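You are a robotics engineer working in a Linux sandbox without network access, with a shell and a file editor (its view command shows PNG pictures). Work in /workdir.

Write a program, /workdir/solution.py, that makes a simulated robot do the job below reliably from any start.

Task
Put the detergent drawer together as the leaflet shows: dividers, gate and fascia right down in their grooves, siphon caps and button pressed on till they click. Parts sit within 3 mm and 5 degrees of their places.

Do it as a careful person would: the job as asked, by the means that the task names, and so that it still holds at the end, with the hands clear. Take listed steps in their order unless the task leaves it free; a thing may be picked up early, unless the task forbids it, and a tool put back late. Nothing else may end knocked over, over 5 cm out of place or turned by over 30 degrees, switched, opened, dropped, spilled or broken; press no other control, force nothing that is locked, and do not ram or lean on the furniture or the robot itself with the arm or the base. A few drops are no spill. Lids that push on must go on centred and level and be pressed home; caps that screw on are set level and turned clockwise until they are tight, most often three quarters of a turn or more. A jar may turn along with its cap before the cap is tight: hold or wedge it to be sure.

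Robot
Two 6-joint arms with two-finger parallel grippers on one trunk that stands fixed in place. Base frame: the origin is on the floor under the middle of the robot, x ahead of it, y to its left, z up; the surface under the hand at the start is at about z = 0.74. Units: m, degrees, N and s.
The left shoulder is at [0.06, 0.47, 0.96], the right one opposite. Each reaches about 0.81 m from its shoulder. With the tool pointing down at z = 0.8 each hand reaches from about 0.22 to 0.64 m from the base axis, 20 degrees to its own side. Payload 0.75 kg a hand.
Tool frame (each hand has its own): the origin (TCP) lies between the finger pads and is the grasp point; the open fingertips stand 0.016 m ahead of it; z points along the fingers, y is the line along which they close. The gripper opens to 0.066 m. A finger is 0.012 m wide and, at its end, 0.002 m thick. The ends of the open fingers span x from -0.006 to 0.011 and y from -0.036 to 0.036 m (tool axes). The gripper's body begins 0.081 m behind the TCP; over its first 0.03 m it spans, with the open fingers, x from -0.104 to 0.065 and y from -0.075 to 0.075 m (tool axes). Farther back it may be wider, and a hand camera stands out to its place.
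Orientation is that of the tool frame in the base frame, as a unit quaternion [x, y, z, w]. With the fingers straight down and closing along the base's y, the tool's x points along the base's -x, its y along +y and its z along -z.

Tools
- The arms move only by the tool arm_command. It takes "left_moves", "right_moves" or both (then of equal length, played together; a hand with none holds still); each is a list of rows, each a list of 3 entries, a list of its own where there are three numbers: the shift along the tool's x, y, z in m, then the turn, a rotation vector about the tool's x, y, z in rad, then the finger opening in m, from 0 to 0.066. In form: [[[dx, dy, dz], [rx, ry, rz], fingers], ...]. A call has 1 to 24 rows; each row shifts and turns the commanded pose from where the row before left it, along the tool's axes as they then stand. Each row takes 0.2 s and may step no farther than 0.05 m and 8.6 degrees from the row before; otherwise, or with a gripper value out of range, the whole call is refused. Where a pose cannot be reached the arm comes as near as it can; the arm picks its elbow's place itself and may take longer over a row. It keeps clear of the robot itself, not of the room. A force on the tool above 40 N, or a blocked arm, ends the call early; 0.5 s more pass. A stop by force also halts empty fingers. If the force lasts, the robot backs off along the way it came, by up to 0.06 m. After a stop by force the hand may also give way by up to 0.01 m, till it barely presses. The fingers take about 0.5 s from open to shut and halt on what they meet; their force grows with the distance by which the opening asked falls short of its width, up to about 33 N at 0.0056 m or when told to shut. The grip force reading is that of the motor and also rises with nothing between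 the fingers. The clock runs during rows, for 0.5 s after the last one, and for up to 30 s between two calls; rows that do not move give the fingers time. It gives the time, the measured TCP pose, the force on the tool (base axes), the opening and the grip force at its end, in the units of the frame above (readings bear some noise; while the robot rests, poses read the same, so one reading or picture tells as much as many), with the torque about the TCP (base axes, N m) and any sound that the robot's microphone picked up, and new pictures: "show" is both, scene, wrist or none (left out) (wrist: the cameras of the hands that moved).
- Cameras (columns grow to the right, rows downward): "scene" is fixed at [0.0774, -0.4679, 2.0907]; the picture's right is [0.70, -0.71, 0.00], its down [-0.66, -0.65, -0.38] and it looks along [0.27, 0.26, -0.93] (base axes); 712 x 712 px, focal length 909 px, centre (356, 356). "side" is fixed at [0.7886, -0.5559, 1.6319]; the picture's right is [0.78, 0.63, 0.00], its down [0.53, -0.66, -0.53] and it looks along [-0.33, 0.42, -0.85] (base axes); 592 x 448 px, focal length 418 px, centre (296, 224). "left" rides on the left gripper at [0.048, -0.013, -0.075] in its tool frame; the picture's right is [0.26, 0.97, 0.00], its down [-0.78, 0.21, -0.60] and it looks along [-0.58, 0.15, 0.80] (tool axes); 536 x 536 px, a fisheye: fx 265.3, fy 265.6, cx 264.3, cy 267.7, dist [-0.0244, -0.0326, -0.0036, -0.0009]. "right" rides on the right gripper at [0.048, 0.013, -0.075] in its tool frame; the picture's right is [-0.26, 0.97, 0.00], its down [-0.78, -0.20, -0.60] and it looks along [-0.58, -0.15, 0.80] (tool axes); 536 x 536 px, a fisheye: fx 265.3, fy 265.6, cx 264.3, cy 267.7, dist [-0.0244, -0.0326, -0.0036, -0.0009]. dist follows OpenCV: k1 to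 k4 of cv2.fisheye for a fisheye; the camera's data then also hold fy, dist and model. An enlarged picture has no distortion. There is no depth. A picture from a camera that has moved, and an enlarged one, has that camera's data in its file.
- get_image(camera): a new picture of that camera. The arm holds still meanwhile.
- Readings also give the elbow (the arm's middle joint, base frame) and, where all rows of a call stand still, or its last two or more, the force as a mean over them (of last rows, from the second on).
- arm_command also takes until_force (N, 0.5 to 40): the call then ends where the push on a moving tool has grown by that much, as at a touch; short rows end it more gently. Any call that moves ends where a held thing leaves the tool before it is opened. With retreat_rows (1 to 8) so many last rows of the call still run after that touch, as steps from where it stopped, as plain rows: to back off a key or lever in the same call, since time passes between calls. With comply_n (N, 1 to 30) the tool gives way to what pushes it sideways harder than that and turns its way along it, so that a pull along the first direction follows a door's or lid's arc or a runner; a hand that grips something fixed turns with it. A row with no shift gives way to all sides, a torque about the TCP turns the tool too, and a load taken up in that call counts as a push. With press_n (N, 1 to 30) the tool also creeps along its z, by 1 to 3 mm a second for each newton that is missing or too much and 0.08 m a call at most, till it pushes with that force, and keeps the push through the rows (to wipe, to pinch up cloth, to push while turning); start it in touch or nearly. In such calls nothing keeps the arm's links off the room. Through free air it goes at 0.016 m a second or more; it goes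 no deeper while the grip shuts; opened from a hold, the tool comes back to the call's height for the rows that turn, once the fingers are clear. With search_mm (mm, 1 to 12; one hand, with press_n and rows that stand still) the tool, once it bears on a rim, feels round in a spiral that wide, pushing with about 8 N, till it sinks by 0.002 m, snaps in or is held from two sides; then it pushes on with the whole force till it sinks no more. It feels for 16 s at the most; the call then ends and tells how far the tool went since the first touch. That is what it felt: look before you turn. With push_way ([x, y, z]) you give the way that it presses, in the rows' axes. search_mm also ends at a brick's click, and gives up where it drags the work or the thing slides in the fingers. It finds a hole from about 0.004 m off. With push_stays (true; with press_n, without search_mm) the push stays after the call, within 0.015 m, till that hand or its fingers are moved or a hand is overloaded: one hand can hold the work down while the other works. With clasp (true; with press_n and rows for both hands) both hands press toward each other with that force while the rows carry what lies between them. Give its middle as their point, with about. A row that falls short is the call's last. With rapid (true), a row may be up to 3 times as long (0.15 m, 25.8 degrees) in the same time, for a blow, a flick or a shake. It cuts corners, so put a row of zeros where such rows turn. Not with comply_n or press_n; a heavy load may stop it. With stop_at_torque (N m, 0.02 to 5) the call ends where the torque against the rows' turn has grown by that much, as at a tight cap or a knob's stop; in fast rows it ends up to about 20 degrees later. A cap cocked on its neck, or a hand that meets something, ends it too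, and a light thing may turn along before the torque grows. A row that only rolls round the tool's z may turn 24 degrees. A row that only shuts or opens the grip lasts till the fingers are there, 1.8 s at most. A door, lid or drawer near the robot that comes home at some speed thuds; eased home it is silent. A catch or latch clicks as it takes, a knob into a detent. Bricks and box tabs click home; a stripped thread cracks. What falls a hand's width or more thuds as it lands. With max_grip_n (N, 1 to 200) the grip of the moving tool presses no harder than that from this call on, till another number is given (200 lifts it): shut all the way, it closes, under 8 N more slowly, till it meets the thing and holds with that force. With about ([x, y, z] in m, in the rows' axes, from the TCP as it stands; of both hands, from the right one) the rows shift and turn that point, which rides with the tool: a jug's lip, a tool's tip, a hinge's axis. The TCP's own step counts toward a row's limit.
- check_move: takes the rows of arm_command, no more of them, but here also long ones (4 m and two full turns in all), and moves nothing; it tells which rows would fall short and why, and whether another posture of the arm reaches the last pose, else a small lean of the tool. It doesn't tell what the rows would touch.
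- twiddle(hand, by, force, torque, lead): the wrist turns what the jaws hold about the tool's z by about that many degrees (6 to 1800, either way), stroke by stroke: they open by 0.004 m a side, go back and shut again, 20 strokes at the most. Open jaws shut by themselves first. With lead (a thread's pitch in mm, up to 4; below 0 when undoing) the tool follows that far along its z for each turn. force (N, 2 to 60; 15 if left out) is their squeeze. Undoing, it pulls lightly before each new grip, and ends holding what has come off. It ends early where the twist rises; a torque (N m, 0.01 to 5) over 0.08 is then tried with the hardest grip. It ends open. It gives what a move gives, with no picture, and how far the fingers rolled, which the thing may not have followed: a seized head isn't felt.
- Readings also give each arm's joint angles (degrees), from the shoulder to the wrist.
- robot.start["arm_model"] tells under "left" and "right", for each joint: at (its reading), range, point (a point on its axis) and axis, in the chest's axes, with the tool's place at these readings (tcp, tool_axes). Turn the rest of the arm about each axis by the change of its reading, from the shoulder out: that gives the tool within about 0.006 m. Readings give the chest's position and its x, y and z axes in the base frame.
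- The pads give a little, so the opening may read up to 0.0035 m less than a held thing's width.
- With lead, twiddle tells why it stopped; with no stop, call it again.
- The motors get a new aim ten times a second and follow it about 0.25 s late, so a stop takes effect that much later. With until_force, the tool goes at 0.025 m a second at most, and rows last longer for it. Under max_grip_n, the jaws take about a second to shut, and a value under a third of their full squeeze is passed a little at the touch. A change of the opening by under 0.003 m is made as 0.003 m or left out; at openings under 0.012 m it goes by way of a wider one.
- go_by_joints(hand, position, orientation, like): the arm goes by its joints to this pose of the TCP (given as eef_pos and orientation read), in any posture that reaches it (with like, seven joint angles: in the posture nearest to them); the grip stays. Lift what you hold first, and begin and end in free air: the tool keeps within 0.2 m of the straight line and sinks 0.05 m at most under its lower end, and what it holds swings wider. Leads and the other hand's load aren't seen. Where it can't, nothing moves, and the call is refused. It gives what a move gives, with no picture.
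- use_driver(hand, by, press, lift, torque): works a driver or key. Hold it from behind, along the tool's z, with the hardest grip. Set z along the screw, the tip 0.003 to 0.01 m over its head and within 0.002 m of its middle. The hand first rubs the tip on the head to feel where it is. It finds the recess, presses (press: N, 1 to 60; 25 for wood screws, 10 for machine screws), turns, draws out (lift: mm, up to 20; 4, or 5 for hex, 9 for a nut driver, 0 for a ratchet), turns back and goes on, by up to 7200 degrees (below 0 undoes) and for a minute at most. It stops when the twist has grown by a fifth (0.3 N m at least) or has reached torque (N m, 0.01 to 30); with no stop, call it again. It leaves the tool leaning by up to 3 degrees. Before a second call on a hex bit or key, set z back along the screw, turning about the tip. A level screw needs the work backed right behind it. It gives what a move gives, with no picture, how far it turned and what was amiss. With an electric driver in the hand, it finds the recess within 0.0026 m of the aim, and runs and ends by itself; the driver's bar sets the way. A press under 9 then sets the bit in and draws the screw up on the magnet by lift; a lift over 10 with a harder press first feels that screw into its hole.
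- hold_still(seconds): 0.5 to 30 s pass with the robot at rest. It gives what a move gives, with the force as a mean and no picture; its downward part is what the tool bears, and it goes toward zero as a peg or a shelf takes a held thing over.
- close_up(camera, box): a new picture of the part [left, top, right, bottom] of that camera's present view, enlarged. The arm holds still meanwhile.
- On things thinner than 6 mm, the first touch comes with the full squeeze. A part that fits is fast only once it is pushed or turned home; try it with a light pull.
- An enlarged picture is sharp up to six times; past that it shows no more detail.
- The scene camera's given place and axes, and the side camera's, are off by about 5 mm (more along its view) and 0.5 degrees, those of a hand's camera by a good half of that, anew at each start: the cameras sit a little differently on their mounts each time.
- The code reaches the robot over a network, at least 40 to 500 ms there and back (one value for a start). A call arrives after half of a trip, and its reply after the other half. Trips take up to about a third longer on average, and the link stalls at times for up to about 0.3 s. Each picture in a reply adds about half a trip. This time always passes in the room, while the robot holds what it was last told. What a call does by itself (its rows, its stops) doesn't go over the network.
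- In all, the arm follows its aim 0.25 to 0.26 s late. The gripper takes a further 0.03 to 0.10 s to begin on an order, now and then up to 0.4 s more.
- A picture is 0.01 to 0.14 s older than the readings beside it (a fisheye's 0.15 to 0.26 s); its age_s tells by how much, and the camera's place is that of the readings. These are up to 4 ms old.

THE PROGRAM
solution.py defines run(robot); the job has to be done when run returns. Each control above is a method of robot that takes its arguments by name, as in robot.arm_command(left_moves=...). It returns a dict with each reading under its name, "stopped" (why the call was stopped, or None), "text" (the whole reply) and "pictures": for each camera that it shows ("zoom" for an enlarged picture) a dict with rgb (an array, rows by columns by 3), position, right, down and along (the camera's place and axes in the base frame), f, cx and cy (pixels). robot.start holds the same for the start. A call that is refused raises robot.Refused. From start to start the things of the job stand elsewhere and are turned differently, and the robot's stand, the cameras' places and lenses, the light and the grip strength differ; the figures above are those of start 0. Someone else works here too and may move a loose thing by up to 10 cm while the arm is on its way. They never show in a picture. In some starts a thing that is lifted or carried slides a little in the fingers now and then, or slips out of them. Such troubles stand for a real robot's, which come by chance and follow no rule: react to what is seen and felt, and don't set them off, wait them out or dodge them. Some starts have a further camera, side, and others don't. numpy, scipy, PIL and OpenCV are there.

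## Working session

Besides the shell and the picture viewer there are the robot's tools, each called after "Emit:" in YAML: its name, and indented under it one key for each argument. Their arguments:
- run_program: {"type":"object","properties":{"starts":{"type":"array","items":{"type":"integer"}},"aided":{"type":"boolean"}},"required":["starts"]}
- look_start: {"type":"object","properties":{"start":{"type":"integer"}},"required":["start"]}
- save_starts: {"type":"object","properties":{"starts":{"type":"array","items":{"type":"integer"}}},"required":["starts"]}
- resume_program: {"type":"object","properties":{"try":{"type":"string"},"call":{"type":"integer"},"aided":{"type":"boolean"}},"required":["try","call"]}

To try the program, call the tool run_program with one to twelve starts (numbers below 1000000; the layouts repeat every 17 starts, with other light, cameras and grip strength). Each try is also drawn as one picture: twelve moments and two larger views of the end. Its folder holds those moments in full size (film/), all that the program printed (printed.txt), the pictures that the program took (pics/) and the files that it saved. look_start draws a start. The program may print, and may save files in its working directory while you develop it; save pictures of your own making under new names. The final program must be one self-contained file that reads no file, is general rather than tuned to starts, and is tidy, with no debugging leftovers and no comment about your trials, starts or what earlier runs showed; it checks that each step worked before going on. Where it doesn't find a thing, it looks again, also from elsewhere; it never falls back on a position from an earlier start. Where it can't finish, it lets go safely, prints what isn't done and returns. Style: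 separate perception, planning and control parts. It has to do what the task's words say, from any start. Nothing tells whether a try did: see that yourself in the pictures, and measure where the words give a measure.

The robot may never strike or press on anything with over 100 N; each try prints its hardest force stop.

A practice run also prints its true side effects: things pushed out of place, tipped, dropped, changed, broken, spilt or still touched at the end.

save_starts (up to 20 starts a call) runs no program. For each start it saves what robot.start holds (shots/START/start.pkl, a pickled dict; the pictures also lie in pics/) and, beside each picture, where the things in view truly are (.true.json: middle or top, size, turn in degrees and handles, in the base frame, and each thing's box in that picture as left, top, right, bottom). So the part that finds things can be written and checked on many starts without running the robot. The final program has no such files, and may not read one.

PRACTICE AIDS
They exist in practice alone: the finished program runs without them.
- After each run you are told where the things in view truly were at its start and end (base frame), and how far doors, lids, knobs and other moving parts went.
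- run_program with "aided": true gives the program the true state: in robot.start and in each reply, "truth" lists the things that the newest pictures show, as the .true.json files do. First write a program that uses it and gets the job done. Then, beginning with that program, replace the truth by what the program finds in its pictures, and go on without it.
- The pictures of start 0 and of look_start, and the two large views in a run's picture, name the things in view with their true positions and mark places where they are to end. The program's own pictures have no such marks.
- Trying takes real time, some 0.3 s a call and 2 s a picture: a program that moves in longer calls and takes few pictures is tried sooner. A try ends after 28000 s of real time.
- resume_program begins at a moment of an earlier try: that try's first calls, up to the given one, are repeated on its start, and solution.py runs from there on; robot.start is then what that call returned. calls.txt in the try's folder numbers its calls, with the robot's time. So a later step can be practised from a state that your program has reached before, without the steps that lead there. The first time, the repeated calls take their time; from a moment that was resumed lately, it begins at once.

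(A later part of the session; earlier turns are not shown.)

```bash
cd /workdir && cat src/27_gripper.py src/30_edges.py
```

```text
# ======================================================================================
# The gripper, and the ways it can hold things (millimetres)
# ======================================================================================

WIDEST = 0.066
FINGERTIP = np.array([2.8, 0, 16]) * MM
PADS = np.array([2.8, 0, 9]) * MM
DOWN = np.diag([-1.0, 1.0, -1.0])


def finger_corners(side, half_gap, grown=0.0):
    tip = box((-2.2 - grown, 7.9 + grown), (-grown, 1.65 + grown), (16 + grown,))
    root = box((-22.9 - grown, 20.2 + grown), (5.7 - grown, 27.5 + grown), (-44,))
    return [(x, side * (half_gap + y), z) for x, y, z in tip + root]


def finger_shapes(width):
    """What the fingers hide from the hand's camera."""
    half_gap = max(width / 2 / MM, 0.5) - 0.5
    roots = [box((-25, 27), (side * half_gap, side * (half_gap + 45)), (-65, -41)) for side in (-1, 1)]
    return solids("robot", *(finger_corners(side, half_gap, 0.7) for side in (-1, 1)), *roots)


def lattice(corners, counts):
    """Points on the skin of a warped box, whose corners come in the order that box() gives."""
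    shares = np.stack(np.meshgrid(*(np.linspace(0, 1, n) for n in counts), indexing="ij"), -1).reshape(-1, 3)
    shares = shares[((shares == 0) | (shares == 1)).any(1)]
    weights = [np.where(corner, shares, 1 - shares).prod(1) for corner in itertools.product((0, 1), repeat=3)]
    return np.transpose(weights) @ np.array(corners) * MM


FINGER_POINTS = np.vstack([lattice(finger_corners(side, 0), (19, 5, 2)) for side in (-1, 1)])
FINGER_SIDES = np.repeat([-1.0, 1.0], len(FINGER_POINTS) // 2)
HAND_POINTS = np.vstack([lattice(box((-30, 30), (-62, 62), (-70, -44)), (6, 11, 2)),
                         lattice(box((-35, 45), (-75, 75), (-95, -70)), (7, 13, 2)),
                         lattice(box((45, 66), (-28, 28), (-90, -62)), (3, 6, 3)),
                         lattice(box((-104, -35), (-24, 24), (-135, -88)), (7, 5, 4)),
                         lattice(box((-40, 40), (-40, 40), (-240, -95)), (4, 4, 7))])
HAND_CORNERS = np.array(box((-30, 30), (-62, 0, 62), (-44,)) + box((-35, 45), (-75, 75), (-70,))
                        + box((66, -104), (-26, 26), (-75, -135)) + box((-40, 40), (-40, 40), (-160, -240))
                        + box((3,), (-25, 25), (16, -14))) * MM


def tool_turns(closing, approach, tilts):
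    for tilt, y in itertools.product(tilts, (closing, -closing)):
        z = rot(closing, tilt) @ approach
        yield np.c_[np.cross(y, z), y, z]


def pinches(point, closing, width, inset=8, tilts=np.arange(-45, 46, 7.5), room=13, penalty=0.0):
    """Grips from above whose pads meet at a point, so far in from the fingertips, leaning about the closing line."""
    return [(pose(np.array(point) * MM - R @ (FINGERTIP - Z * inset * MM), R), width * MM, room * MM, penalty, True)
            for R in tool_turns(closing, -Z, tilts)]


def nips(point, closing, width, face, room=13, penalty=1.5, seats=True):
    """Shallow grips on a thing that lies with this face up: the fingertips go no deeper than the point."""
    grips = []
    for R in tool_turns(closing, -face, (0, -30, 30, -37.5, 37.5, -45, 45, -52.5, 52.5)):
        corner = FINGERTIP - 0.005 * X * np.sign(np.round(R[:, 0] @ face, 3))
        grips.append((pose(np.array(point) * MM - R @ corner, R), width * MM, room * MM, penalty, seats))
    return grips


def round_pinches(height, closing, width, inset):
    """Grips from any side on a small thing, and less liked ones for tight spots."""
    tilts = np.arange(-90, 91, 7.5)
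    return (pinches((0, 0, height), closing, width, inset, tilts)
            + pinches((0, 0, height), closing, width, inset - 2, tilts, room=7, penalty=1.2))


ALL_ROUND, BY_15 = np.arange(-180, 180, 7.5), np.arange(-45, 46, 15)
PINCHES = {
    "drawer": [pinches((x, 56.5 * s, 38), Y, 3, tilts=BY_15) for x in (-75, 14, 75) for s in (-1, 1)]
              + [pinches((113.5 * s, y, 38), X, 3, tilts=BY_15) for y in (-28, 28) for s in (-1, 1)],
    "long divider": [pinches((x, 0, 35), Y, 3, 9, penalty=0.5 * (x != 14)) for x in (14, -56, 58)]
                    + [nips((x, 1.9 * s, 32), X, 8.6, s * Y, seats=False) for x, s in GROOVES],
    "short divider": [pinches((0, 0, 35), Y, 3, 9), nips((0, -1.3, 33), X, 53, Y, room=11)],
    "gate": [pinches((0, 0, 42), Y, 3, 9), nips((0, -1.3, 46), X, 22, Y), nips((0, -1.3, 31), X, 53, Y, 11, 2)],
    "cap": [round_pinches(29, Y, 16, 5), pinches((0, 0, 14), Y, 16, 3, (-90, 90), 7, 2),
            pinches((0, 0, 34), Y, 16, 3, np.arange(-90, 91, 15), 7, 2)],
    "cover": [pinches((0, 0, 16), Y, 5.6, 4.5), pinches((0, 0, 17), Y, 5.6, 3.5, penalty=0.3)],
    "button": [round_pinches(20, Y, 22, 4.5), round_pinches(20, X, 16, 4.5),
               nips((2, 0, 19), Y, 22, X, 8, 2), nips((0, 2, 19), X, 16, Y, 8, 2)],
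    "fascia": [pinches((-6, 0, 62), X, 12, 7)]
              + [nips((-5, 58.5 * s, 22), Y, 33, -X, seats=False) for s in (-1, 1)]
              + [nips((1, 62.7 * s, 30), Y, 8.6, X, seats=False) for s in (-1, 1)],
}


class Grips:
    """Tool poses in a thing's frame, the widths they hold, how much wider the fingers come to them,
    how little they are liked, and whether the thing can be put into the drawer with them."""

    def __init__(self, *columns):
        self.columns = columns
        self.poses, self.widths, self.rooms, self.penalties, self.seats = columns

    def __getitem__(self, rows):
        return Grips(*(column[rows] for column in self.columns))

    def __len__(self):
        return len(self.widths)


def gather(grips):
    return Grips(*(np.array(column) for column in zip(*grips)))


GRIPS = {name: gather((twin @ T, *rest) for twin in KINDS[name].twins for family in families for T, *rest in family)
         for name, families in PINCHES.items()}
# ======================================================================================
# Perception: fitting shapes to the edges in pictures
# ======================================================================================

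TONES = ("other", "white", "blue", "green", "orange", "grey", "wood", "peg", "hole", "robot", "finger")
TONE = {name: i for i, name in enumerate(TONES)}
LIGHTNESS = np.array([0.33, 0.95, 0.45, 0.40, 0.50, np.nan, 0.62, 0.33, np.nan, np.nan, 0.05])


class Frame:
    """A pose relative to a parent frame (or the room), with how well it is known."""

    def __init__(self, T, parent=None, spread=None):
        self.T, self.parent = T.copy(), parent
        self.expected, self.information = None, None
        if spread is not None:
            self.expect(spread)

    def expect(self, spread, T=None):
        """Lets fits move the frame; spread is in mm and degrees along its own axes."""
        if T is not None:
            self.T = T.copy()
        sigma = np.asarray(spread, float) * MM_DEG
        self.expected, self.information = self.T.copy(), np.diag(sigma ** -2.0)

    def world(self):
        return self.T if self.parent is None else self.parent.world() @ self.T

    def chain(self):
        return [self] + (self.parent.chain() if self.parent else [])


class Body:
    """Solids that ride on a frame."""

    def __init__(self, solids, frame):
        self.solids, self.frame = solids, frame

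    def middle(self):
        return apply(self.frame.world(), self.solids[0].centre)


class View:
    """One undistorted picture, and the frame of the camera that took it."""

    def __init__(self, picture, frame):
        self.frame, self.f = frame, picture["f"]
        self.centre = np.array([picture["cx"], picture["cy"]]) - 0.5
        self.rgb = picture["rgb"]
        self.image = cv2.GaussianBlur(self.rgb.astype(np.float32), (0, 0), 0.7)
        self.size = np.array(self.rgb.shape[1::-1])
        self.blockers = []

    def project(self, points):
        local = apply(inverse(self.frame.world()), points)
        return local[..., :2] / np.maximum(local[..., 2:], 1e-3) * self.f + self.centre

    def rays(self, pixels):
        plane = (np.asarray(pixels, float) - self.centre) / self.f
        local = np.concatenate([plane, np.ones(plane.shape[:-1] + (1,))], -1)
        return unit(local) @ self.frame.world()[:3, :3].T

    def contains(self, pixels, margin=2):
        return ((pixels >= margin) & (pixels <= self.size - 1 - margin)).all(-1)

    def sample(self, pixels, image=None):
        image = self.image if image is None else image
        grid = pixels.reshape(len(pixels), -1, 2).astype(np.float32)
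        values = cv2.remap(image, grid[..., 0], grid[..., 1], cv2.INTER_LINEAR,
                           borderMode=cv2.BORDER_REPLICATE)
        return values.reshape(pixels.shape[:-1] + image.shape[2:])


def cast(bodies, origin, rays):
    """What each ray meets first: distance, tone, surface normal and the body's index."""
    depth = np.full(len(rays), np.inf)
    tone, owner = np.zeros(len(rays), int), np.full(len(rays), -1)
    normal = np.tile(Z, (len(rays), 1))
    for index, body in enumerate(bodies):
        T = body.frame.world()
        local_origin, local_rays = apply(inverse(T), origin), rays @ T[:3, :3]
        for solid in body.solids:
            towards = solid.centre - local_origin
            slack = towards @ towards - solid.radius ** 2
            close = np.flatnonzero(local_rays @ towards >= np.sqrt(slack) if slack > 0
                                   else np.ones(len(rays), bool))
            if not len(close):
                continue
            t, face = solid.cast(local_origin, local_rays[close])
            nearer = t < depth[close]
            hit = close[nearer]
            depth[hit], tone[hit], owner[hit] = t[nearer], TONE[solid.tone], index
            normal[hit] = solid.normals[face[nearer]] @ T[:3, :3].T
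    return depth, tone, normal, owner


def tone_match(tone, colours):
    """How well colours (..., 3) suit the tones of their rows, from 0 to 1."""
    r, g, b = np.moveaxis(colours + 6.0, -1, 0)
    blue = ramp(b / r, 1.05, 1.4)
    green = ramp(g / np.maximum(r, b), 1.08, 1.3)
    orange = ramp(r / g, 1.5, 1.8) * ramp(r / b, 2.4, 3.2)
    plain = 1 - np.maximum(np.maximum(blue, green), orange)
    pale = ramp(b / r, 0.55, 0.75)
    by_tone = {"blue": blue, "green": green, "orange": orange, "grey": plain * pale,
               "white": plain * (0.3 + 0.7 * pale) * ramp(g, 35, 70),
               "wood": plain * (1 - ramp(b / r, 0.72, 0.9))}
    match = np.ones(r.shape)
    for name, value in by_tone.items():
        rows = tone == TONE[name]
        match[rows] = value[rows]
    return match


class Edges:
    """Points on the edges of a body that a view should show, and what the view has there."""

    def __init__(self, view, body, bodies, spacing, reach):
        self.view, self.body = view, body
        self._choose_points(spacing)
        if len(self.points):
            self._keep_visible([b for b in bodies if b is not body] + view.blockers, reach)
        if len(self.points):
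            self._read_profiles(reach)

    def _choose_points(self, spacing):
        view, T = self.view, self.body.frame.world()
        eye = apply(inverse(T), view.frame.world()[:3, 3])
        ends, source = [], []
        for number, solid in enumerate(self.body.solids):
            facing = (solid.normals @ eye > solid.offsets)[solid.edge_faces]
            pair = solid.normals[solid.edge_faces]
            sharp = (pair[:, 0] * pair[:, 1]).sum(1) < 0.85
            shown = np.flatnonzero((facing[:, 0] != facing[:, 1]) | (facing.all(1) & sharp))
            ends.append(solid.corners[solid.edges[shown]])
            source.append(np.c_[np.full(len(shown), number), shown])
        ends, source = np.concatenate(ends), np.concatenate(source)
        pixels = view.project(apply(T, ends))
        length = np.minimum(norm(pixels[:, 1] - pixels[:, 0], axis=1), 2500)
        counts = np.round(np.where(length > 2.5, np.maximum(length / spacing, 1), 0)).astype(int)
        edge = np.repeat(np.arange(len(ends)), counts)
        rank = np.arange(len(edge)) - np.repeat(np.cumsum(counts) - counts, counts)
        self.share, self.source = (rank + 0.5) / counts[edge], source[edge]
        along = ends[edge, 1] - ends[edge, 0]
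        self.points = ends[edge, 0] + self.share[:, None] * along
        self.weight = np.minimum(length[edge] / counts[edge] / spacing, 1.0)
        self.pixels = view.project(apply(T, self.points))
        tangent = unit(view.project(apply(T, self.points + 1e-4 * unit(along))) - self.pixels)
        self.normal = np.c_[-tangent[:, 1], tangent[:, 0]]
        ahead = apply(inverse(view.frame.world()) @ T, self.points)[:, 2] > 0.02
        self._keep(view.contains(self.pixels, 4) & ahead)

    def _keep(self, rows):
        for name in ("points", "pixels", "normal", "weight", "share", "source"):
            setattr(self, name, getattr(self, name)[rows])

    def _keep_visible(self, others, reach):
        view, count = self.view, len(self.points)
        eye = view.frame.world()[:3, 3]
        distance = norm(apply(self.body.frame.world(), self.points) - eye, axis=1)
        sides = np.concatenate([self.pixels - 0.25 * self.normal, self.pixels + 0.25 * self.normal])
        depth, tone, normal, owner = (a.reshape((2, count) + a.shape[1:]) for a in
                                      cast([self.body] + others, eye, view.rays(sides)))
        slack = np.maximum(0.4 * MM, 3 * distance / view.f)
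        seen = (depth > distance - slack).all(0) & (owner == 0).any(0)
        step = (depth.max(0) > distance + 3 * slack)
        crease = (normal[0] * normal[1]).sum(1) < 0.85
        keep = seen & (step | crease | (tone[0] != tone[1])) & (tone != TONE["robot"]).all(0)
        shade = LIGHTNESS[tone] * (0.6 + 0.4 * np.clip(normal[..., 2], 0, 1))
        contrast = np.nan_to_num(np.log(shade[1] / shade[0]))
        self._keep(keep)
        self.tones = tone[:, keep]
        self.polarity = np.where(np.abs(contrast) > 0.4, np.sign(contrast), 0)[keep]
        outline = self.tones[0] != self.tones[1]
        self.weight = self.weight * np.where(outline, 1.0, 0.5)
        self.outline = outline

    def _read_profiles(self, reach):
        view = self.view
        self.pitch = max(1.0, reach / 16)
        image = view.image if self.pitch < 1.5 else cv2.GaussianBlur(view.image, (0, 0), 0.5 * self.pitch)
        count = int(np.ceil(reach / self.pitch)) + 2
        offsets = np.arange(-count, count + 1) * self.pitch
        line = self.pixels[:, None] + offsets[:, None] * self.normal[:, None]
        tangent = np.c_[self.normal[:, 1], -self.normal[:, 0]][:, None] * 1.5 * self.pitch
        back, middle, ahead = (view.sample(line + k * tangent, image) for k in (-1, 0, 1))
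        colours = (back + middle + ahead) / 3
        level = colours.mean(2)
        scale = 25.0 + (level[:, 1:-3] + level[:, 3:-1]) / 2
        change = (colours[:, 3:-1] - colours[:, 1:-3]) / scale[..., None]
        lengthwise = norm((ahead - back)[:, 2:-2], axis=2) / scale / 1.5
        strength = np.maximum(norm(change, axis=2) - 1.5 * lengthwise, 0)
        wrong_way = change.sum(2) * self.polarity[:, None] < 0
        suits = (tone_match(self.tones[0], colours[:, :-4]) * tone_match(self.tones[1], colours[:, 4:]))
        for side, beyond in ((0, colours[:, 4:]), (1, colours[:, :-4])):
            vivid = np.isin(self.tones[side], [TONE[t] for t in ("blue", "green", "orange")]) & self.outline
            suits *= 1 - 0.8 * vivid[:, None] * tone_match(self.tones[side], beyond) ** 2 * (self.pitch > 1.5)
            wrong_way[vivid] = False
        slope = norm(colours[:, 3:-1] - colours[:, 1:-3], axis=2)
        left, centre, right = slope[:, :-2], slope[:, 1:-1], slope[:, 2:]
        peak = (centre > left) & (centre >= right)
        fine = 0.5 * (left - right) / np.minimum(left - 2 * centre + right, -1e-6)
        quality = strength ** 2 / (strength ** 2 + 0.12 ** 2) * (0.1 + 0.9 * suits)
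        quality = (quality * np.where(wrong_way, 0.1, 1) * view.contains(line[:, 2:-2]))[:, 1:-1] * peak
        best = np.argsort(-quality, axis=1)[:, :5]
        self.quality = np.take_along_axis(quality, best, 1)
        self.found = np.take_along_axis(offsets[3:-3] + self.pitch * np.clip(fine, -0.5, 0.5), best, 1)

    def offsets(self, T=None):
        """How far the points now lie, along their normals, from where they were laid out."""
        T = self.body.frame.world() if T is None else T
        return ((self.view.project(apply(T, self.points)) - self.pixels) * self.normal).sum(1)

    def pull(self, sigma):
        """For each point: how far its edge is away in pixels, and how much that is to be trusted."""
        miss = self.found - self.offsets()[:, None]
        belief = self.quality * np.exp(-0.5 * (miss / sigma) ** 2)
        total = belief.sum(1) + 1e-9
        return (belief * miss).sum(1) / total, self.weight * total / (total + 0.15)

    def support(self, sigma=1.0):
        """For each point, from 0 to 1, how clearly the picture has an edge right there."""
        miss = self.found - self.offsets()[:, None]
        return (self.quality * np.exp(-0.5 * (miss / sigma) ** 2)).max(1)

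    def jacobian(self, frame):
        """Change of the offsets with a nudge of the frame."""
        sign = (frame in self.body.frame.chain()) - (frame in self.view.frame.chain())
        if not sign:
            return np.zeros((len(self.points), 6))
        camera, F = self.view.frame.world(), frame.world()
        world = apply(self.body.frame.world(), self.points)
        local = apply(inverse(camera), world)
        depth = np.maximum(local[:, 2:], 1e-3)
        gradient = np.c_[self.normal, -(self.normal * local[:, :2]).sum(1, keepdims=True) / depth]
        gradient = (gradient * self.view.f / depth) @ camera[:3, :3].T @ F[:3, :3]
        return sign * np.c_[gradient, np.cross(apply(inverse(F), world), gradient)]


def lay_out(views, targets, others, spacing, reach):
    """Edges of all targets in all views; reach is in metres at the target."""
    result = []
    for view, body in itertools.product(views, targets):
        distance = norm(body.middle() - view.frame.world()[:3, 3])
        pixels = float(np.clip(reach * view.f / distance, 4, 110))
        edges = Edges(view, body, dict.fromkeys([*targets, *others]), spacing, pixels)
        if len(edges.points):
            edges.reach = pixels
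            result.append(edges)
    return result


def improve(groups, frames, pulls):
    """One Gauss-Newton step of the frames; pulls holds each group's misses and their weights."""
    size = 6 * len(frames)
    information, gradient = np.zeros((size, size)), np.zeros(size)
    for edges, (miss, weight) in zip(groups, pulls):
        J = np.hstack([edges.jacobian(frame) for frame in frames])
        information += (J * weight[:, None]).T @ J
        gradient += J.T @ (weight * miss)
    for k, frame in enumerate(frames):
        block = slice(6 * k, 6 * k + 6)
        information[block, block] += frame.information
        gradient[block] -= frame.information @ difference(frame.expected, frame.T)
    for frame, step in zip(frames, np.linalg.solve(information, gradient).reshape(-1, 6)):
        frame.T = nudged(frame.T, step)
    return information


def settle(groups, frames, shares):
    """Draws the edges onto what was found, over a shrinking range."""
    for share in shares:
        pulls = []
        for edges in groups:
            sigma = max(share * edges.reach, 0.9 * edges.pitch)
            miss, trust = edges.pull(sigma)
            pulls.append((miss, trust / (sigma ** 2 * max(1.0, trust.sum() / 60))))
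        information = improve(groups, frames, pulls)
    return information


def sweep(view, groups, reach, roll, count=3):
    """The best few shifts, turns and scalings in the picture of all these edges together."""
    pixels, normal, weight = (np.concatenate([getattr(g, name) for g in groups]) for name in ("pixels", "normal", "weight"))
    centre, chosen = pixels.mean(0), slice(None, None, len(pixels) // 250 + 1)
    pixels, normal, weight = pixels[chosen] - centre, normal[chosen], weight[chosen]
    cell = max(reach / 30, 2.0)
    span, size = int(reach / cell) + 1, np.percentile(norm(pixels, axis=1), 80)
    small = cv2.resize(np.log(view.image + 25), None, fx=1 / cell, fy=1 / cell, interpolation=cv2.INTER_AREA)
    across, down = (cv2.Sobel(small, cv2.CV_32F, k, 1 - k) / 4 for k in (1, 0))
    maps = np.array([norm(across * np.cos(a) + down * np.sin(a), axis=2) for a in np.arange(8) * np.pi / 8])
    maps = np.maximum(maps - np.roll(maps, 4, 0), 0)
    maps = ndimage.gaussian_filter(maps / (maps + 0.15), (0, 0.8, 0.8))
    margin = 2 * span + 2
    maps = np.pad(maps, ((0, 0), (margin, margin), (margin, margin)), constant_values=maps.mean())
    turns = int(np.radians(roll) * size / cell / 2)
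    found = []
    for angle, scale in itertools.product(np.arange(-turns, turns + 1) * 2 * cell / size, (0.95, 1, 1.05)):
        M = scale * np.array([[np.cos(angle), -np.sin(angle)], [np.sin(angle), np.cos(angle)]])
        cells = np.round((pixels @ M.T + centre + 0.5) / cell - 0.5).astype(int) + margin - span
        cells = np.clip(cells, 0, np.array(maps.shape[:0:-1]) - 2 * span - 1)
        bins = np.round((np.arctan2(normal[:, 1], normal[:, 0]) + angle) * 8 / np.pi).astype(int) % 8
        total = sum(w * maps[k, y:y + 2 * span + 1, x:x + 2 * span + 1] for (x, y), k, w in zip(cells, bins, weight))
        for _ in range(count):
            _, best, _, at = cv2.minMaxLoc(total)
            cv2.circle(total, at, 3, 0.0, -1)
            found.append((best, M, (np.array(at) - span) * cell))
    kept = []
    for _, M, shift in sorted(found, key=lambda match: -match[0]):
        if len(kept) < count and all(norm(shift - s) + size * norm(M - N, 2) > 4 * cell for N, s in kept):
            kept.append((M, shift))
    return [[((g.pixels - centre) @ (M - np.eye(2)).T + shift) for g in groups] for M, shift in kept], cell


def search(view, targets, frames, others, reach, roll):
    """Like fit, for edges that may lie far off: up to reach (m at the targets) and roll (degrees)."""
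    groups = lay_out([view], targets, others, 11, 0)
    start, best = [frame.T for frame in frames], None
    if not groups:
        return
    distance = np.median([norm(g.body.middle() - view.frame.world()[:3, 3]) for g in groups])
    matches, cell = sweep(view, groups, min(reach * view.f / distance, 250), roll)
    for moves in matches:
        for frame, T in zip(frames, start):
            frame.T = T
        for _ in range(4):
            improve(groups, frames, [((move * g.normal).sum(1) - g.offsets(), g.weight / (4 * cell) ** 2)
                                     for g, move in zip(groups, moves)])
        outcome = fit([view], targets, frames, others, 3 * cell * distance / view.f, 0.002)
        merit = sum(outcome.merit(target) for target in targets)
        if best is None or merit > best[0]:
            best = merit, [frame.T for frame in frames]
    for frame, T in zip(frames, best[1]):
        frame.T = T


def fit(views, targets, frames, others=(), reach=0.004, finest=0.0011):
    """Moves the frames till the targets' edges lie on those of the views, coarse to fine."""
    reaches = [reach]
    while reaches[-1] > finest:
        reaches.append(reaches[-1] / 2.5)
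    for r in reaches:
        groups = lay_out(views, targets, others, 7 if r == reaches[-1] else 11, r)
        information = settle(groups, frames, (0.5, 0.5, 0.4, 0.3, 0.25, 0.2, 0.15, 0.15))
    return Fit(groups, frames, information)


class Fit:
    """The outcome of a fit."""

    def __init__(self, groups, frames, information):
        self.groups, self.frames = groups, frames
        self.covariance = np.linalg.inv(information)

    def amount(self, body):
        return sum(g.weight.sum() for g in self.groups if g.body is body)

    def score(self, body):
        """The share of the body's expected edges that the pictures bear out."""
        met = sum((g.weight * g.support(1.2 * g.pitch)).sum() for g in self.groups if g.body is body)
        return met / (self.amount(body) + 3)

    def merit(self, body):
        """Edges borne out less edges missed: for choosing between rival poses."""
        return (self.score(body) - 0.22) * (self.amount(body) + 3)

    def spread(self, frame):
        k = 6 * self.frames.index(frame)
        return np.sqrt(np.diag(self.covariance)[k:k + 6]) / MM_DEG
```

```bash
cd /workdir && cat src/35_calibration.py src/40_cameras.py src/47_world.py
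```

```text
class Calibration:
    """Learns where a tool truly is, given its readings, from what its camera sees.

    The error is a sum of joint offsets, offsets fixed in the room and in the tool, a part that
    drifts as the posture changes, and play, which any small move may change.
    """

    STEADY = np.r_[np.radians([1.0, 1.2, 1.5, 3.0, 3.0, 3.0]), [0.012, 0.012, 0.008], np.radians([0.7] * 3),
                   np.full(3, 0.003), np.radians([0.7] * 3)]
    DRIFT = np.r_[np.full(3, 0.0018), np.radians([0.6] * 3)]
    PLAY = np.r_[np.full(3, 0.0006), np.radians([0.3] * 3)]

    def __init__(self, kinematics, q):
        self.kinematics, self.q = kinematics, q
        self.state = np.zeros(30)
        self.covariance = np.diag(np.r_[self.STEADY, self.DRIFT, self.PLAY] ** 2)

    def _fading(self, q):
        way = np.degrees(norm(q - self.q))
        return np.r_[np.ones(18), np.full(6, np.exp(-way / 60)), np.full(6, np.exp(-way / 1.5))]

    def _basis(self, q):
        R = self.kinematics.forward(q)[:3, :3]
        room = np.kron(np.eye(2), R.T)
        J = self.kinematics.jacobian(q)
        return np.hstack([J, room, np.eye(6), room, room])

    def error(self, q):
        return self._basis(q) @ (self.state * self._fading(q))

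    def true_pose(self, q):
        return nudged(self.kinematics.forward(q), self.error(q))

    def joints_for(self, T):
        """The joint readings at which the tool truly stands at T."""
        q = self.kinematics.solve(T)
        for _ in range(5):
            q = self.kinematics.solve(T @ inverse(nudged(np.eye(4), self.error(q))))
        return q

    def move_to(self, q):
        fading = self._fading(q)
        fresh = np.r_[np.zeros(18), self.DRIFT, self.PLAY] ** 2 * (1 - fading ** 2)
        self.state = self.state * fading
        self.covariance = self.covariance * np.outer(fading, fading) + np.diag(fresh)
        self.q = q

    def uncertainty(self):
        A = self._basis(self.q)
        return A @ self.covariance @ A.T

    def learn(self, T, covariance):
        """Takes in a fit of the tool's pose that began from this calibration's own belief."""
        A, prior = self._basis(self.q), self.uncertainty()
        gain = self.covariance @ A.T @ np.linalg.inv(prior)
        self.state = self.state + gain @ (difference(self.kinematics.forward(self.q), T) - A @ self.state)
        self.covariance = self.covariance - 0.97 * gain @ (prior - covariance) @ gain.T
# ======================================================================================
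# Perception: cameras
# ======================================================================================

def camera_pose(picture):
    u, _, vt = np.linalg.svd(np.c_[picture["right"], picture["down"], picture["along"]])
    return pose(picture["position"], u @ vt)


class FixedCamera:
    """A camera in the room; stitches enlarged pictures into one sharp view of a region."""

    def __init__(self, robot, name):
        self.robot, self.name = robot, name
        self.frame = Frame(camera_pose(robot.start["pictures"][name]), spread=(4, 4, 9, 0.4, 0.4, 0.1))

    def view(self, region, zoom=3):
        """A view of the convex region spanned by these points."""
        picture = self.robot.get_image(camera=self.name)["pictures"][self.name]
        whole = View(picture, self.frame)
        wanted = np.zeros(whole.rgb.shape[:2], np.uint8)
        cv2.fillConvexPoly(wanted, cv2.convexHull(np.round(whole.project(region)).astype(np.int32)), 1)
        canvas = cv2.resize(whole.rgb, None, fx=zoom, fy=zoom, interpolation=cv2.INTER_CUBIC).astype(np.float32)
        sharp = dict(f=picture["f"] * zoom, cx=picture["cx"] * zoom, cy=picture["cy"] * zoom)
        width, height = whole.size // zoom + 2
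        rows = np.flatnonzero(wanted.any(1))
        for top in self._starts(rows, height, whole.size[1]):
            columns = np.flatnonzero(wanted[top:top + height].any(0))
            for left in self._starts(columns, width, whole.size[0]):
                part = [int(v) for v in (left, top, left + width, top + height)]
                self._paste(canvas, sharp, self.robot.close_up(camera=self.name, box=part)["pictures"]["zoom"])
        return View(dict(sharp, rgb=canvas), self.frame)

    @staticmethod
    def _starts(indices, size, limit):
        if not len(indices):
            return []
        count = (indices[-1] - indices[0]) // size + 1
        first = (indices[0] + indices[-1] + 1 - count * size) // 2
        return np.clip(first + size * np.arange(count), 0, limit - size)

    @staticmethod
    def _paste(canvas, camera, tile):
        """Lays a tile on the canvas; a tile that is exposed for longer only adds its fine detail."""
        scale = camera["f"] / tile["f"]
        corner = np.array([camera["cx"], camera["cy"]]) - scale * np.array([tile["cx"], tile["cy"]])
        low = np.maximum(np.ceil(corner), 0).astype(int)
        high = np.minimum(corner + scale * np.array(tile["rgb"].shape[1::-1]), canvas.shape[1::-1]).astype(int)
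        warp = np.c_[np.eye(2) * scale, corner - low + (scale - 1) / 2]
        patch = cv2.warpAffine(tile["rgb"].astype(np.float32), warp, tuple(int(v) for v in high - low),
                               flags=cv2.INTER_CUBIC, borderMode=cv2.BORDER_REPLICATE)
        old = canvas[low[1]:high[1], low[0]:high[0]]
        patch = np.maximum(patch, 0) + 1
        gain = np.median((old[::5, ::5] + 1) / patch[::5, ::5], axis=(0, 1))
        if gain.mean() < 1:
            gain = cv2.GaussianBlur(old + 1, (0, 0), 3) / cv2.GaussianBlur(patch, (0, 0), 3)
        old[:] = patch * gain


class HandCamera:
    """The fisheye on a gripper; it is used through its enlarged, undistorted pictures."""

    FIELD = 190

    def __init__(self, robot, side, tool_frame, reading):
        self.robot, self.side = robot, side
        self.lens = robot.start["pictures"][side]
        self.nominal = inverse(reading) @ camera_pose(self.lens)
        self.frame = Frame(self.nominal, tool_frame, spread=(3, 3, 3, 0.35, 0.35, 0.35))

    def _fisheye(self, points):
        local = apply(inverse(self.frame.world()), points)
        angle = np.minimum(np.arctan2(norm(local[:, :2], axis=1), local[:, 2]), 1.2)[:, None]
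        radius = angle * (1 + (self.lens["dist"] * angle ** np.array([2, 4, 6, 8])).sum(1, keepdims=True))
        return unit(local[:, :2]) * radius * self.lens["f"]

    def view(self, points, width):
        """A view that takes in these points as far as it can."""
        pixels = np.clip(self._fisheye(points), -270, 270)
        half = np.clip(np.ptp(pixels, axis=0).max() / 2 + 30, 50, self.FIELD)
        middle = (pixels.min(0) + pixels.max(0)) / 2
        while norm(np.abs(middle) + half) > self.FIELD * np.sqrt(2) + 1:
            middle, half = middle * 0.97, max(half * 0.99, 50)
        middle = middle + (self.lens["cx"], self.lens["cy"])
        part = [int(v) for v in np.clip(np.r_[middle - half, middle + half], 0, 535)]
        picture = self.robot.close_up(camera=self.side, box=part)["pictures"]["zoom"]
        view = View(picture, self.frame)
        view.blockers = [Body(finger_shapes(width), self.frame.parent)]
        return view

    def find_mount(self, views, widths):
        """Places the camera on the tool by the outlines of the fingers in these views."""
        tool, groups = self.frame.parent, []
        for reach in (0.009, 0.005, 0.002, 0.001):
            groups = []
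            for view, width in zip(views, widths):
                view.blockers = []
                fingers = Body(solids("finger", *(finger_corners(side, width / 2 / MM) for side in (-1, 1))), tool)
                for edges in lay_out([view], [fingers], [], 6, reach):
                    edges.weight = edges.weight * edges.outline * (edges.points[:, 2] > -0.02)
                    groups.append(edges)
            settle(groups, [self.frame], (0.5, 0.5, 0.4, 0.3, 0.2, 0.15))
        score = sum((g.weight * g.support(1.5)).sum() for g in groups) / sum(g.weight.sum() for g in groups)
        note("mount", self.side, round(score, 2), difference(self.nominal, self.frame.T) / MM_DEG)  #DEV
        if score < 0.4:
            self.frame.T = self.nominal
        return score >= 0.4
# ======================================================================================
# Perception: keeping track of everything
# ======================================================================================

class Trouble(Exception):
    """A step did not go as planned."""


def cube(middle, half):
    return middle + np.array(box(*[(-half, half)] * 3))


class World:
    """The things on the table, as the fixed cameras and the hands' cameras show them."""

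    REGION = np.array(box((0.2, 0.72), (-0.62, 0.48), (TABLE + BOARD,)))

    def __init__(self, robot):
        self.camera = FixedCamera(robot, "scene")
        self.things, self.fixtures, self.edge = [], [], None

    def named(self, name):
        return [thing for thing in self.things if thing.name == name]

    @property
    def drawer(self):
        return self.named("drawer")[0]

    @property
    def boards(self):
        return [thing for thing in self.things if thing.kind.tone == "wood"]

    def obstacles(self):
        return [thing for thing in self.things if not thing.held] + self.fixtures

    def survey(self, parts, zoom=3):
        """Finds the furniture and these loose parts from above, with the arms out of the way."""
        view = self.camera.view(self.REGION, zoom)
        chart = Chart(view)
        found = self._find_drawer(view, chart)
        find_all(FURNITURE[1:3], view, chart, found)
        if self.edge is None:
            for thing in found:
                thing.loosen(15, 0.02, 0.02, 3)
            fit([view], found, [view.frame] + [thing.frame for thing in found], reach=0.003)
            chart = Chart(view)
            chart.strike_out(found[0])
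            self.edge = chart.edge
        cloth = chart.cloth()
        if cloth:
            chart.strike_out(cloth)
        found += [thing for thing in self.things if thing.held]
        self._find_loose(view, chart, found, list(FURNITURE[3:]) + parts)
        if not self.fixtures:
            self.fixtures = [self._side_wall()] + [cloth] * bool(cloth)
        note("survey", [(t.name, round(t.score, 2)) for t in found])  #DEV

    def _find_drawer(self, view, chart):
        """The drawer, and what is in it."""
        if not self.named("drawer"):
            found = []
            find_all(["drawer"], view, chart, found)
            if not found:
                raise Trouble("the drawer is not to be seen")
            return found
        drawer, parts = self.drawer, self.with_parts(self.drawer)[1:]
        white = chart.maps["white"]
        chart.maps["white"] = np.maximum(white, chart.maps["blue"] * any(part.name == "cover" for part in parts))
        guesses = [shifted(T, Z * (TABLE - T[2, 3])) for T in chart.guesses(drawer.kind, [], 3)]
        guesses += [T @ pose(rotation=rot(Z, 180)) for T in guesses]
        chart.maps["white"] = white
        drawer.score = best_fit([view], drawer, [drawer.pose()] + guesses, [], 0.012, parts)
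        if drawer.score < 0.25:
            raise Trouble("the drawer is not to be seen")
        chart.strike_out(drawer, tones=("white", "grey"))
        for part in parts:
            chart.strike_out(part, 3)
        return [drawer] + parts

    def _find_loose(self, view, chart, known, names):
        """Makes the known things, and those of these names that the view shows beside them, all there is."""
        missing = [name for name in KINDS for _ in range(names.count(name) - [t.name for t in known].count(name))]
        find_all(missing, view, chart, known)
        self.things = known
        for thing in known:
            if thing.frame.parent is None:
                thing.square_up()

    def _side_wall(self):
        """The table ends at a wall on the right: the hands stay near the things on that side."""
        y = min(thing.corners()[:, 1].min() for thing in self.things) / MM - 140
        return Body(solids("other", box((-100, 1000), (y - 200, y), (0, 2000))), Frame(np.eye(4)))

    def look(self, arm, points, sought=None, checked=None):
        """Fits the tool and the things in view to a picture from the hand.

        A thing that is sought may have been moved; one that is checked may stand off its seat.
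        """
        view = arm.camera.view(points, arm.width)
        tool, doubt = arm.frame, arm.calibration.uncertainty()
        tool.expected, tool.information = tool.T.copy(), np.linalg.inv(doubt)
        seen = [thing for thing in self.things if thing.name != "leaflet"
                and view.contains(view.project(apply(thing.pose(), thing.kind.skin)), -20).sum() > 4]
        standing = [thing for thing in seen if not thing.held]
        movable = [thing for thing in seen if not thing.seated or thing is checked]
        for thing in self.things:
            thing.score = 0.0
        if not standing:
            return
        distance = min(norm(thing.middle() - view.frame.world()[:3, 3]) for thing in standing)
        shift, turn = np.sqrt(np.diag(doubt).reshape(2, 3).max(1))
        reach = 3 * np.hypot(shift, turn * distance)
        if reach > 0.006:
            search(view, standing, [tool], seen, reach, np.degrees(2.5 * turn))
        if sought in standing:
            sought.loosen(15, 0.05, 0.1, 8) if sought.name in FURNITURE else sought.loosen(15, 3, 1, 8)
            search(view, [t for t in self.with_parts(sought) if t in seen], [sought.frame], seen, 0.02, 12)
            if sought.name not in FURNITURE and sought.frame.parent is None:
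                sought.square_up()
                best_fit([view], sought, [sought.pose()] + rivals(sought, self.boards), seen, 0.003)
        if sought and arm.holds in seen:
            self._find_in_hand(view, arm.holds, seen)
        for thing in movable:
            self._loosen(thing, tool, thing is sought or thing is checked)
        outcome = fit([view], seen, [tool] + [thing.frame for thing in movable], (), 0.003, 0.0008)
        for thing in seen:
            thing.score = outcome.score(thing)
        if max(thing.score for thing in standing) > 0.3:
            arm.calibration.learn(tool.T, outcome.covariance[:6, :6])
        show(view, outcome, arm, seen)  #DEV

    def with_parts(self, thing):
        return [other for other in self.things if thing.frame in other.frame.chain()]

    @staticmethod
    def _find_in_hand(view, thing, others):
        """A held thing may have slid or turned between the pads."""
        T, best = thing.frame.T, (-np.inf, thing.frame.T)
        thing.loosen_about(thing.frame.parent.T @ pose(PADS), (3, 0.5, 2, 1.5, 6, 1.5))
        for angle, across, along in itertools.product((0, -4, 4, -9, 9), (0, -4, 4), (0, 4)):
            thing.frame.T = turned(shifted(T, np.array([across, 0, along]) * MM), rot(Y, angle), PADS)
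            outcome = fit([view], [thing], [thing.frame], others, 0.002, 0.001)
            change = difference(T, thing.frame.T)
            merit = outcome.merit(thing) - min(change @ thing.frame.information @ change, 2.0) * 1.5
            best = max(best, (merit, thing.frame.T), key=lambda rival: rival[0])
        thing.frame.T = best[1]
        note("  in hand", difference(T @ inverse(T) @ pose(PADS), best[1] @ inverse(T) @ pose(PADS)) / MM_DEG)  #DEV

    @staticmethod
    def _loosen(thing, tool, unsure):
        if thing.held:
            thing.loosen_about(tool.T @ pose(PADS), (1.0, 0.5, 0.8, 1.2, 2, 1.2))
        elif thing.kind.tone == "wood":
            thing.loosen(0.5, 0.05, 0.1, 0.2)
        elif thing.name == "drawer":
            thing.loosen(5 if unsure else 2, 0.05, 0.1, 3 if unsure else 1)
        elif thing.seated:
            thing.loosen(*((2, 1, 4, 2) if thing.name == "cover" else (0.35, 1, 5, 0.7)))
        else:
            thing.loosen(5 if unsure else 1.5, 2, 0.7, 4 if unsure else 2)
```

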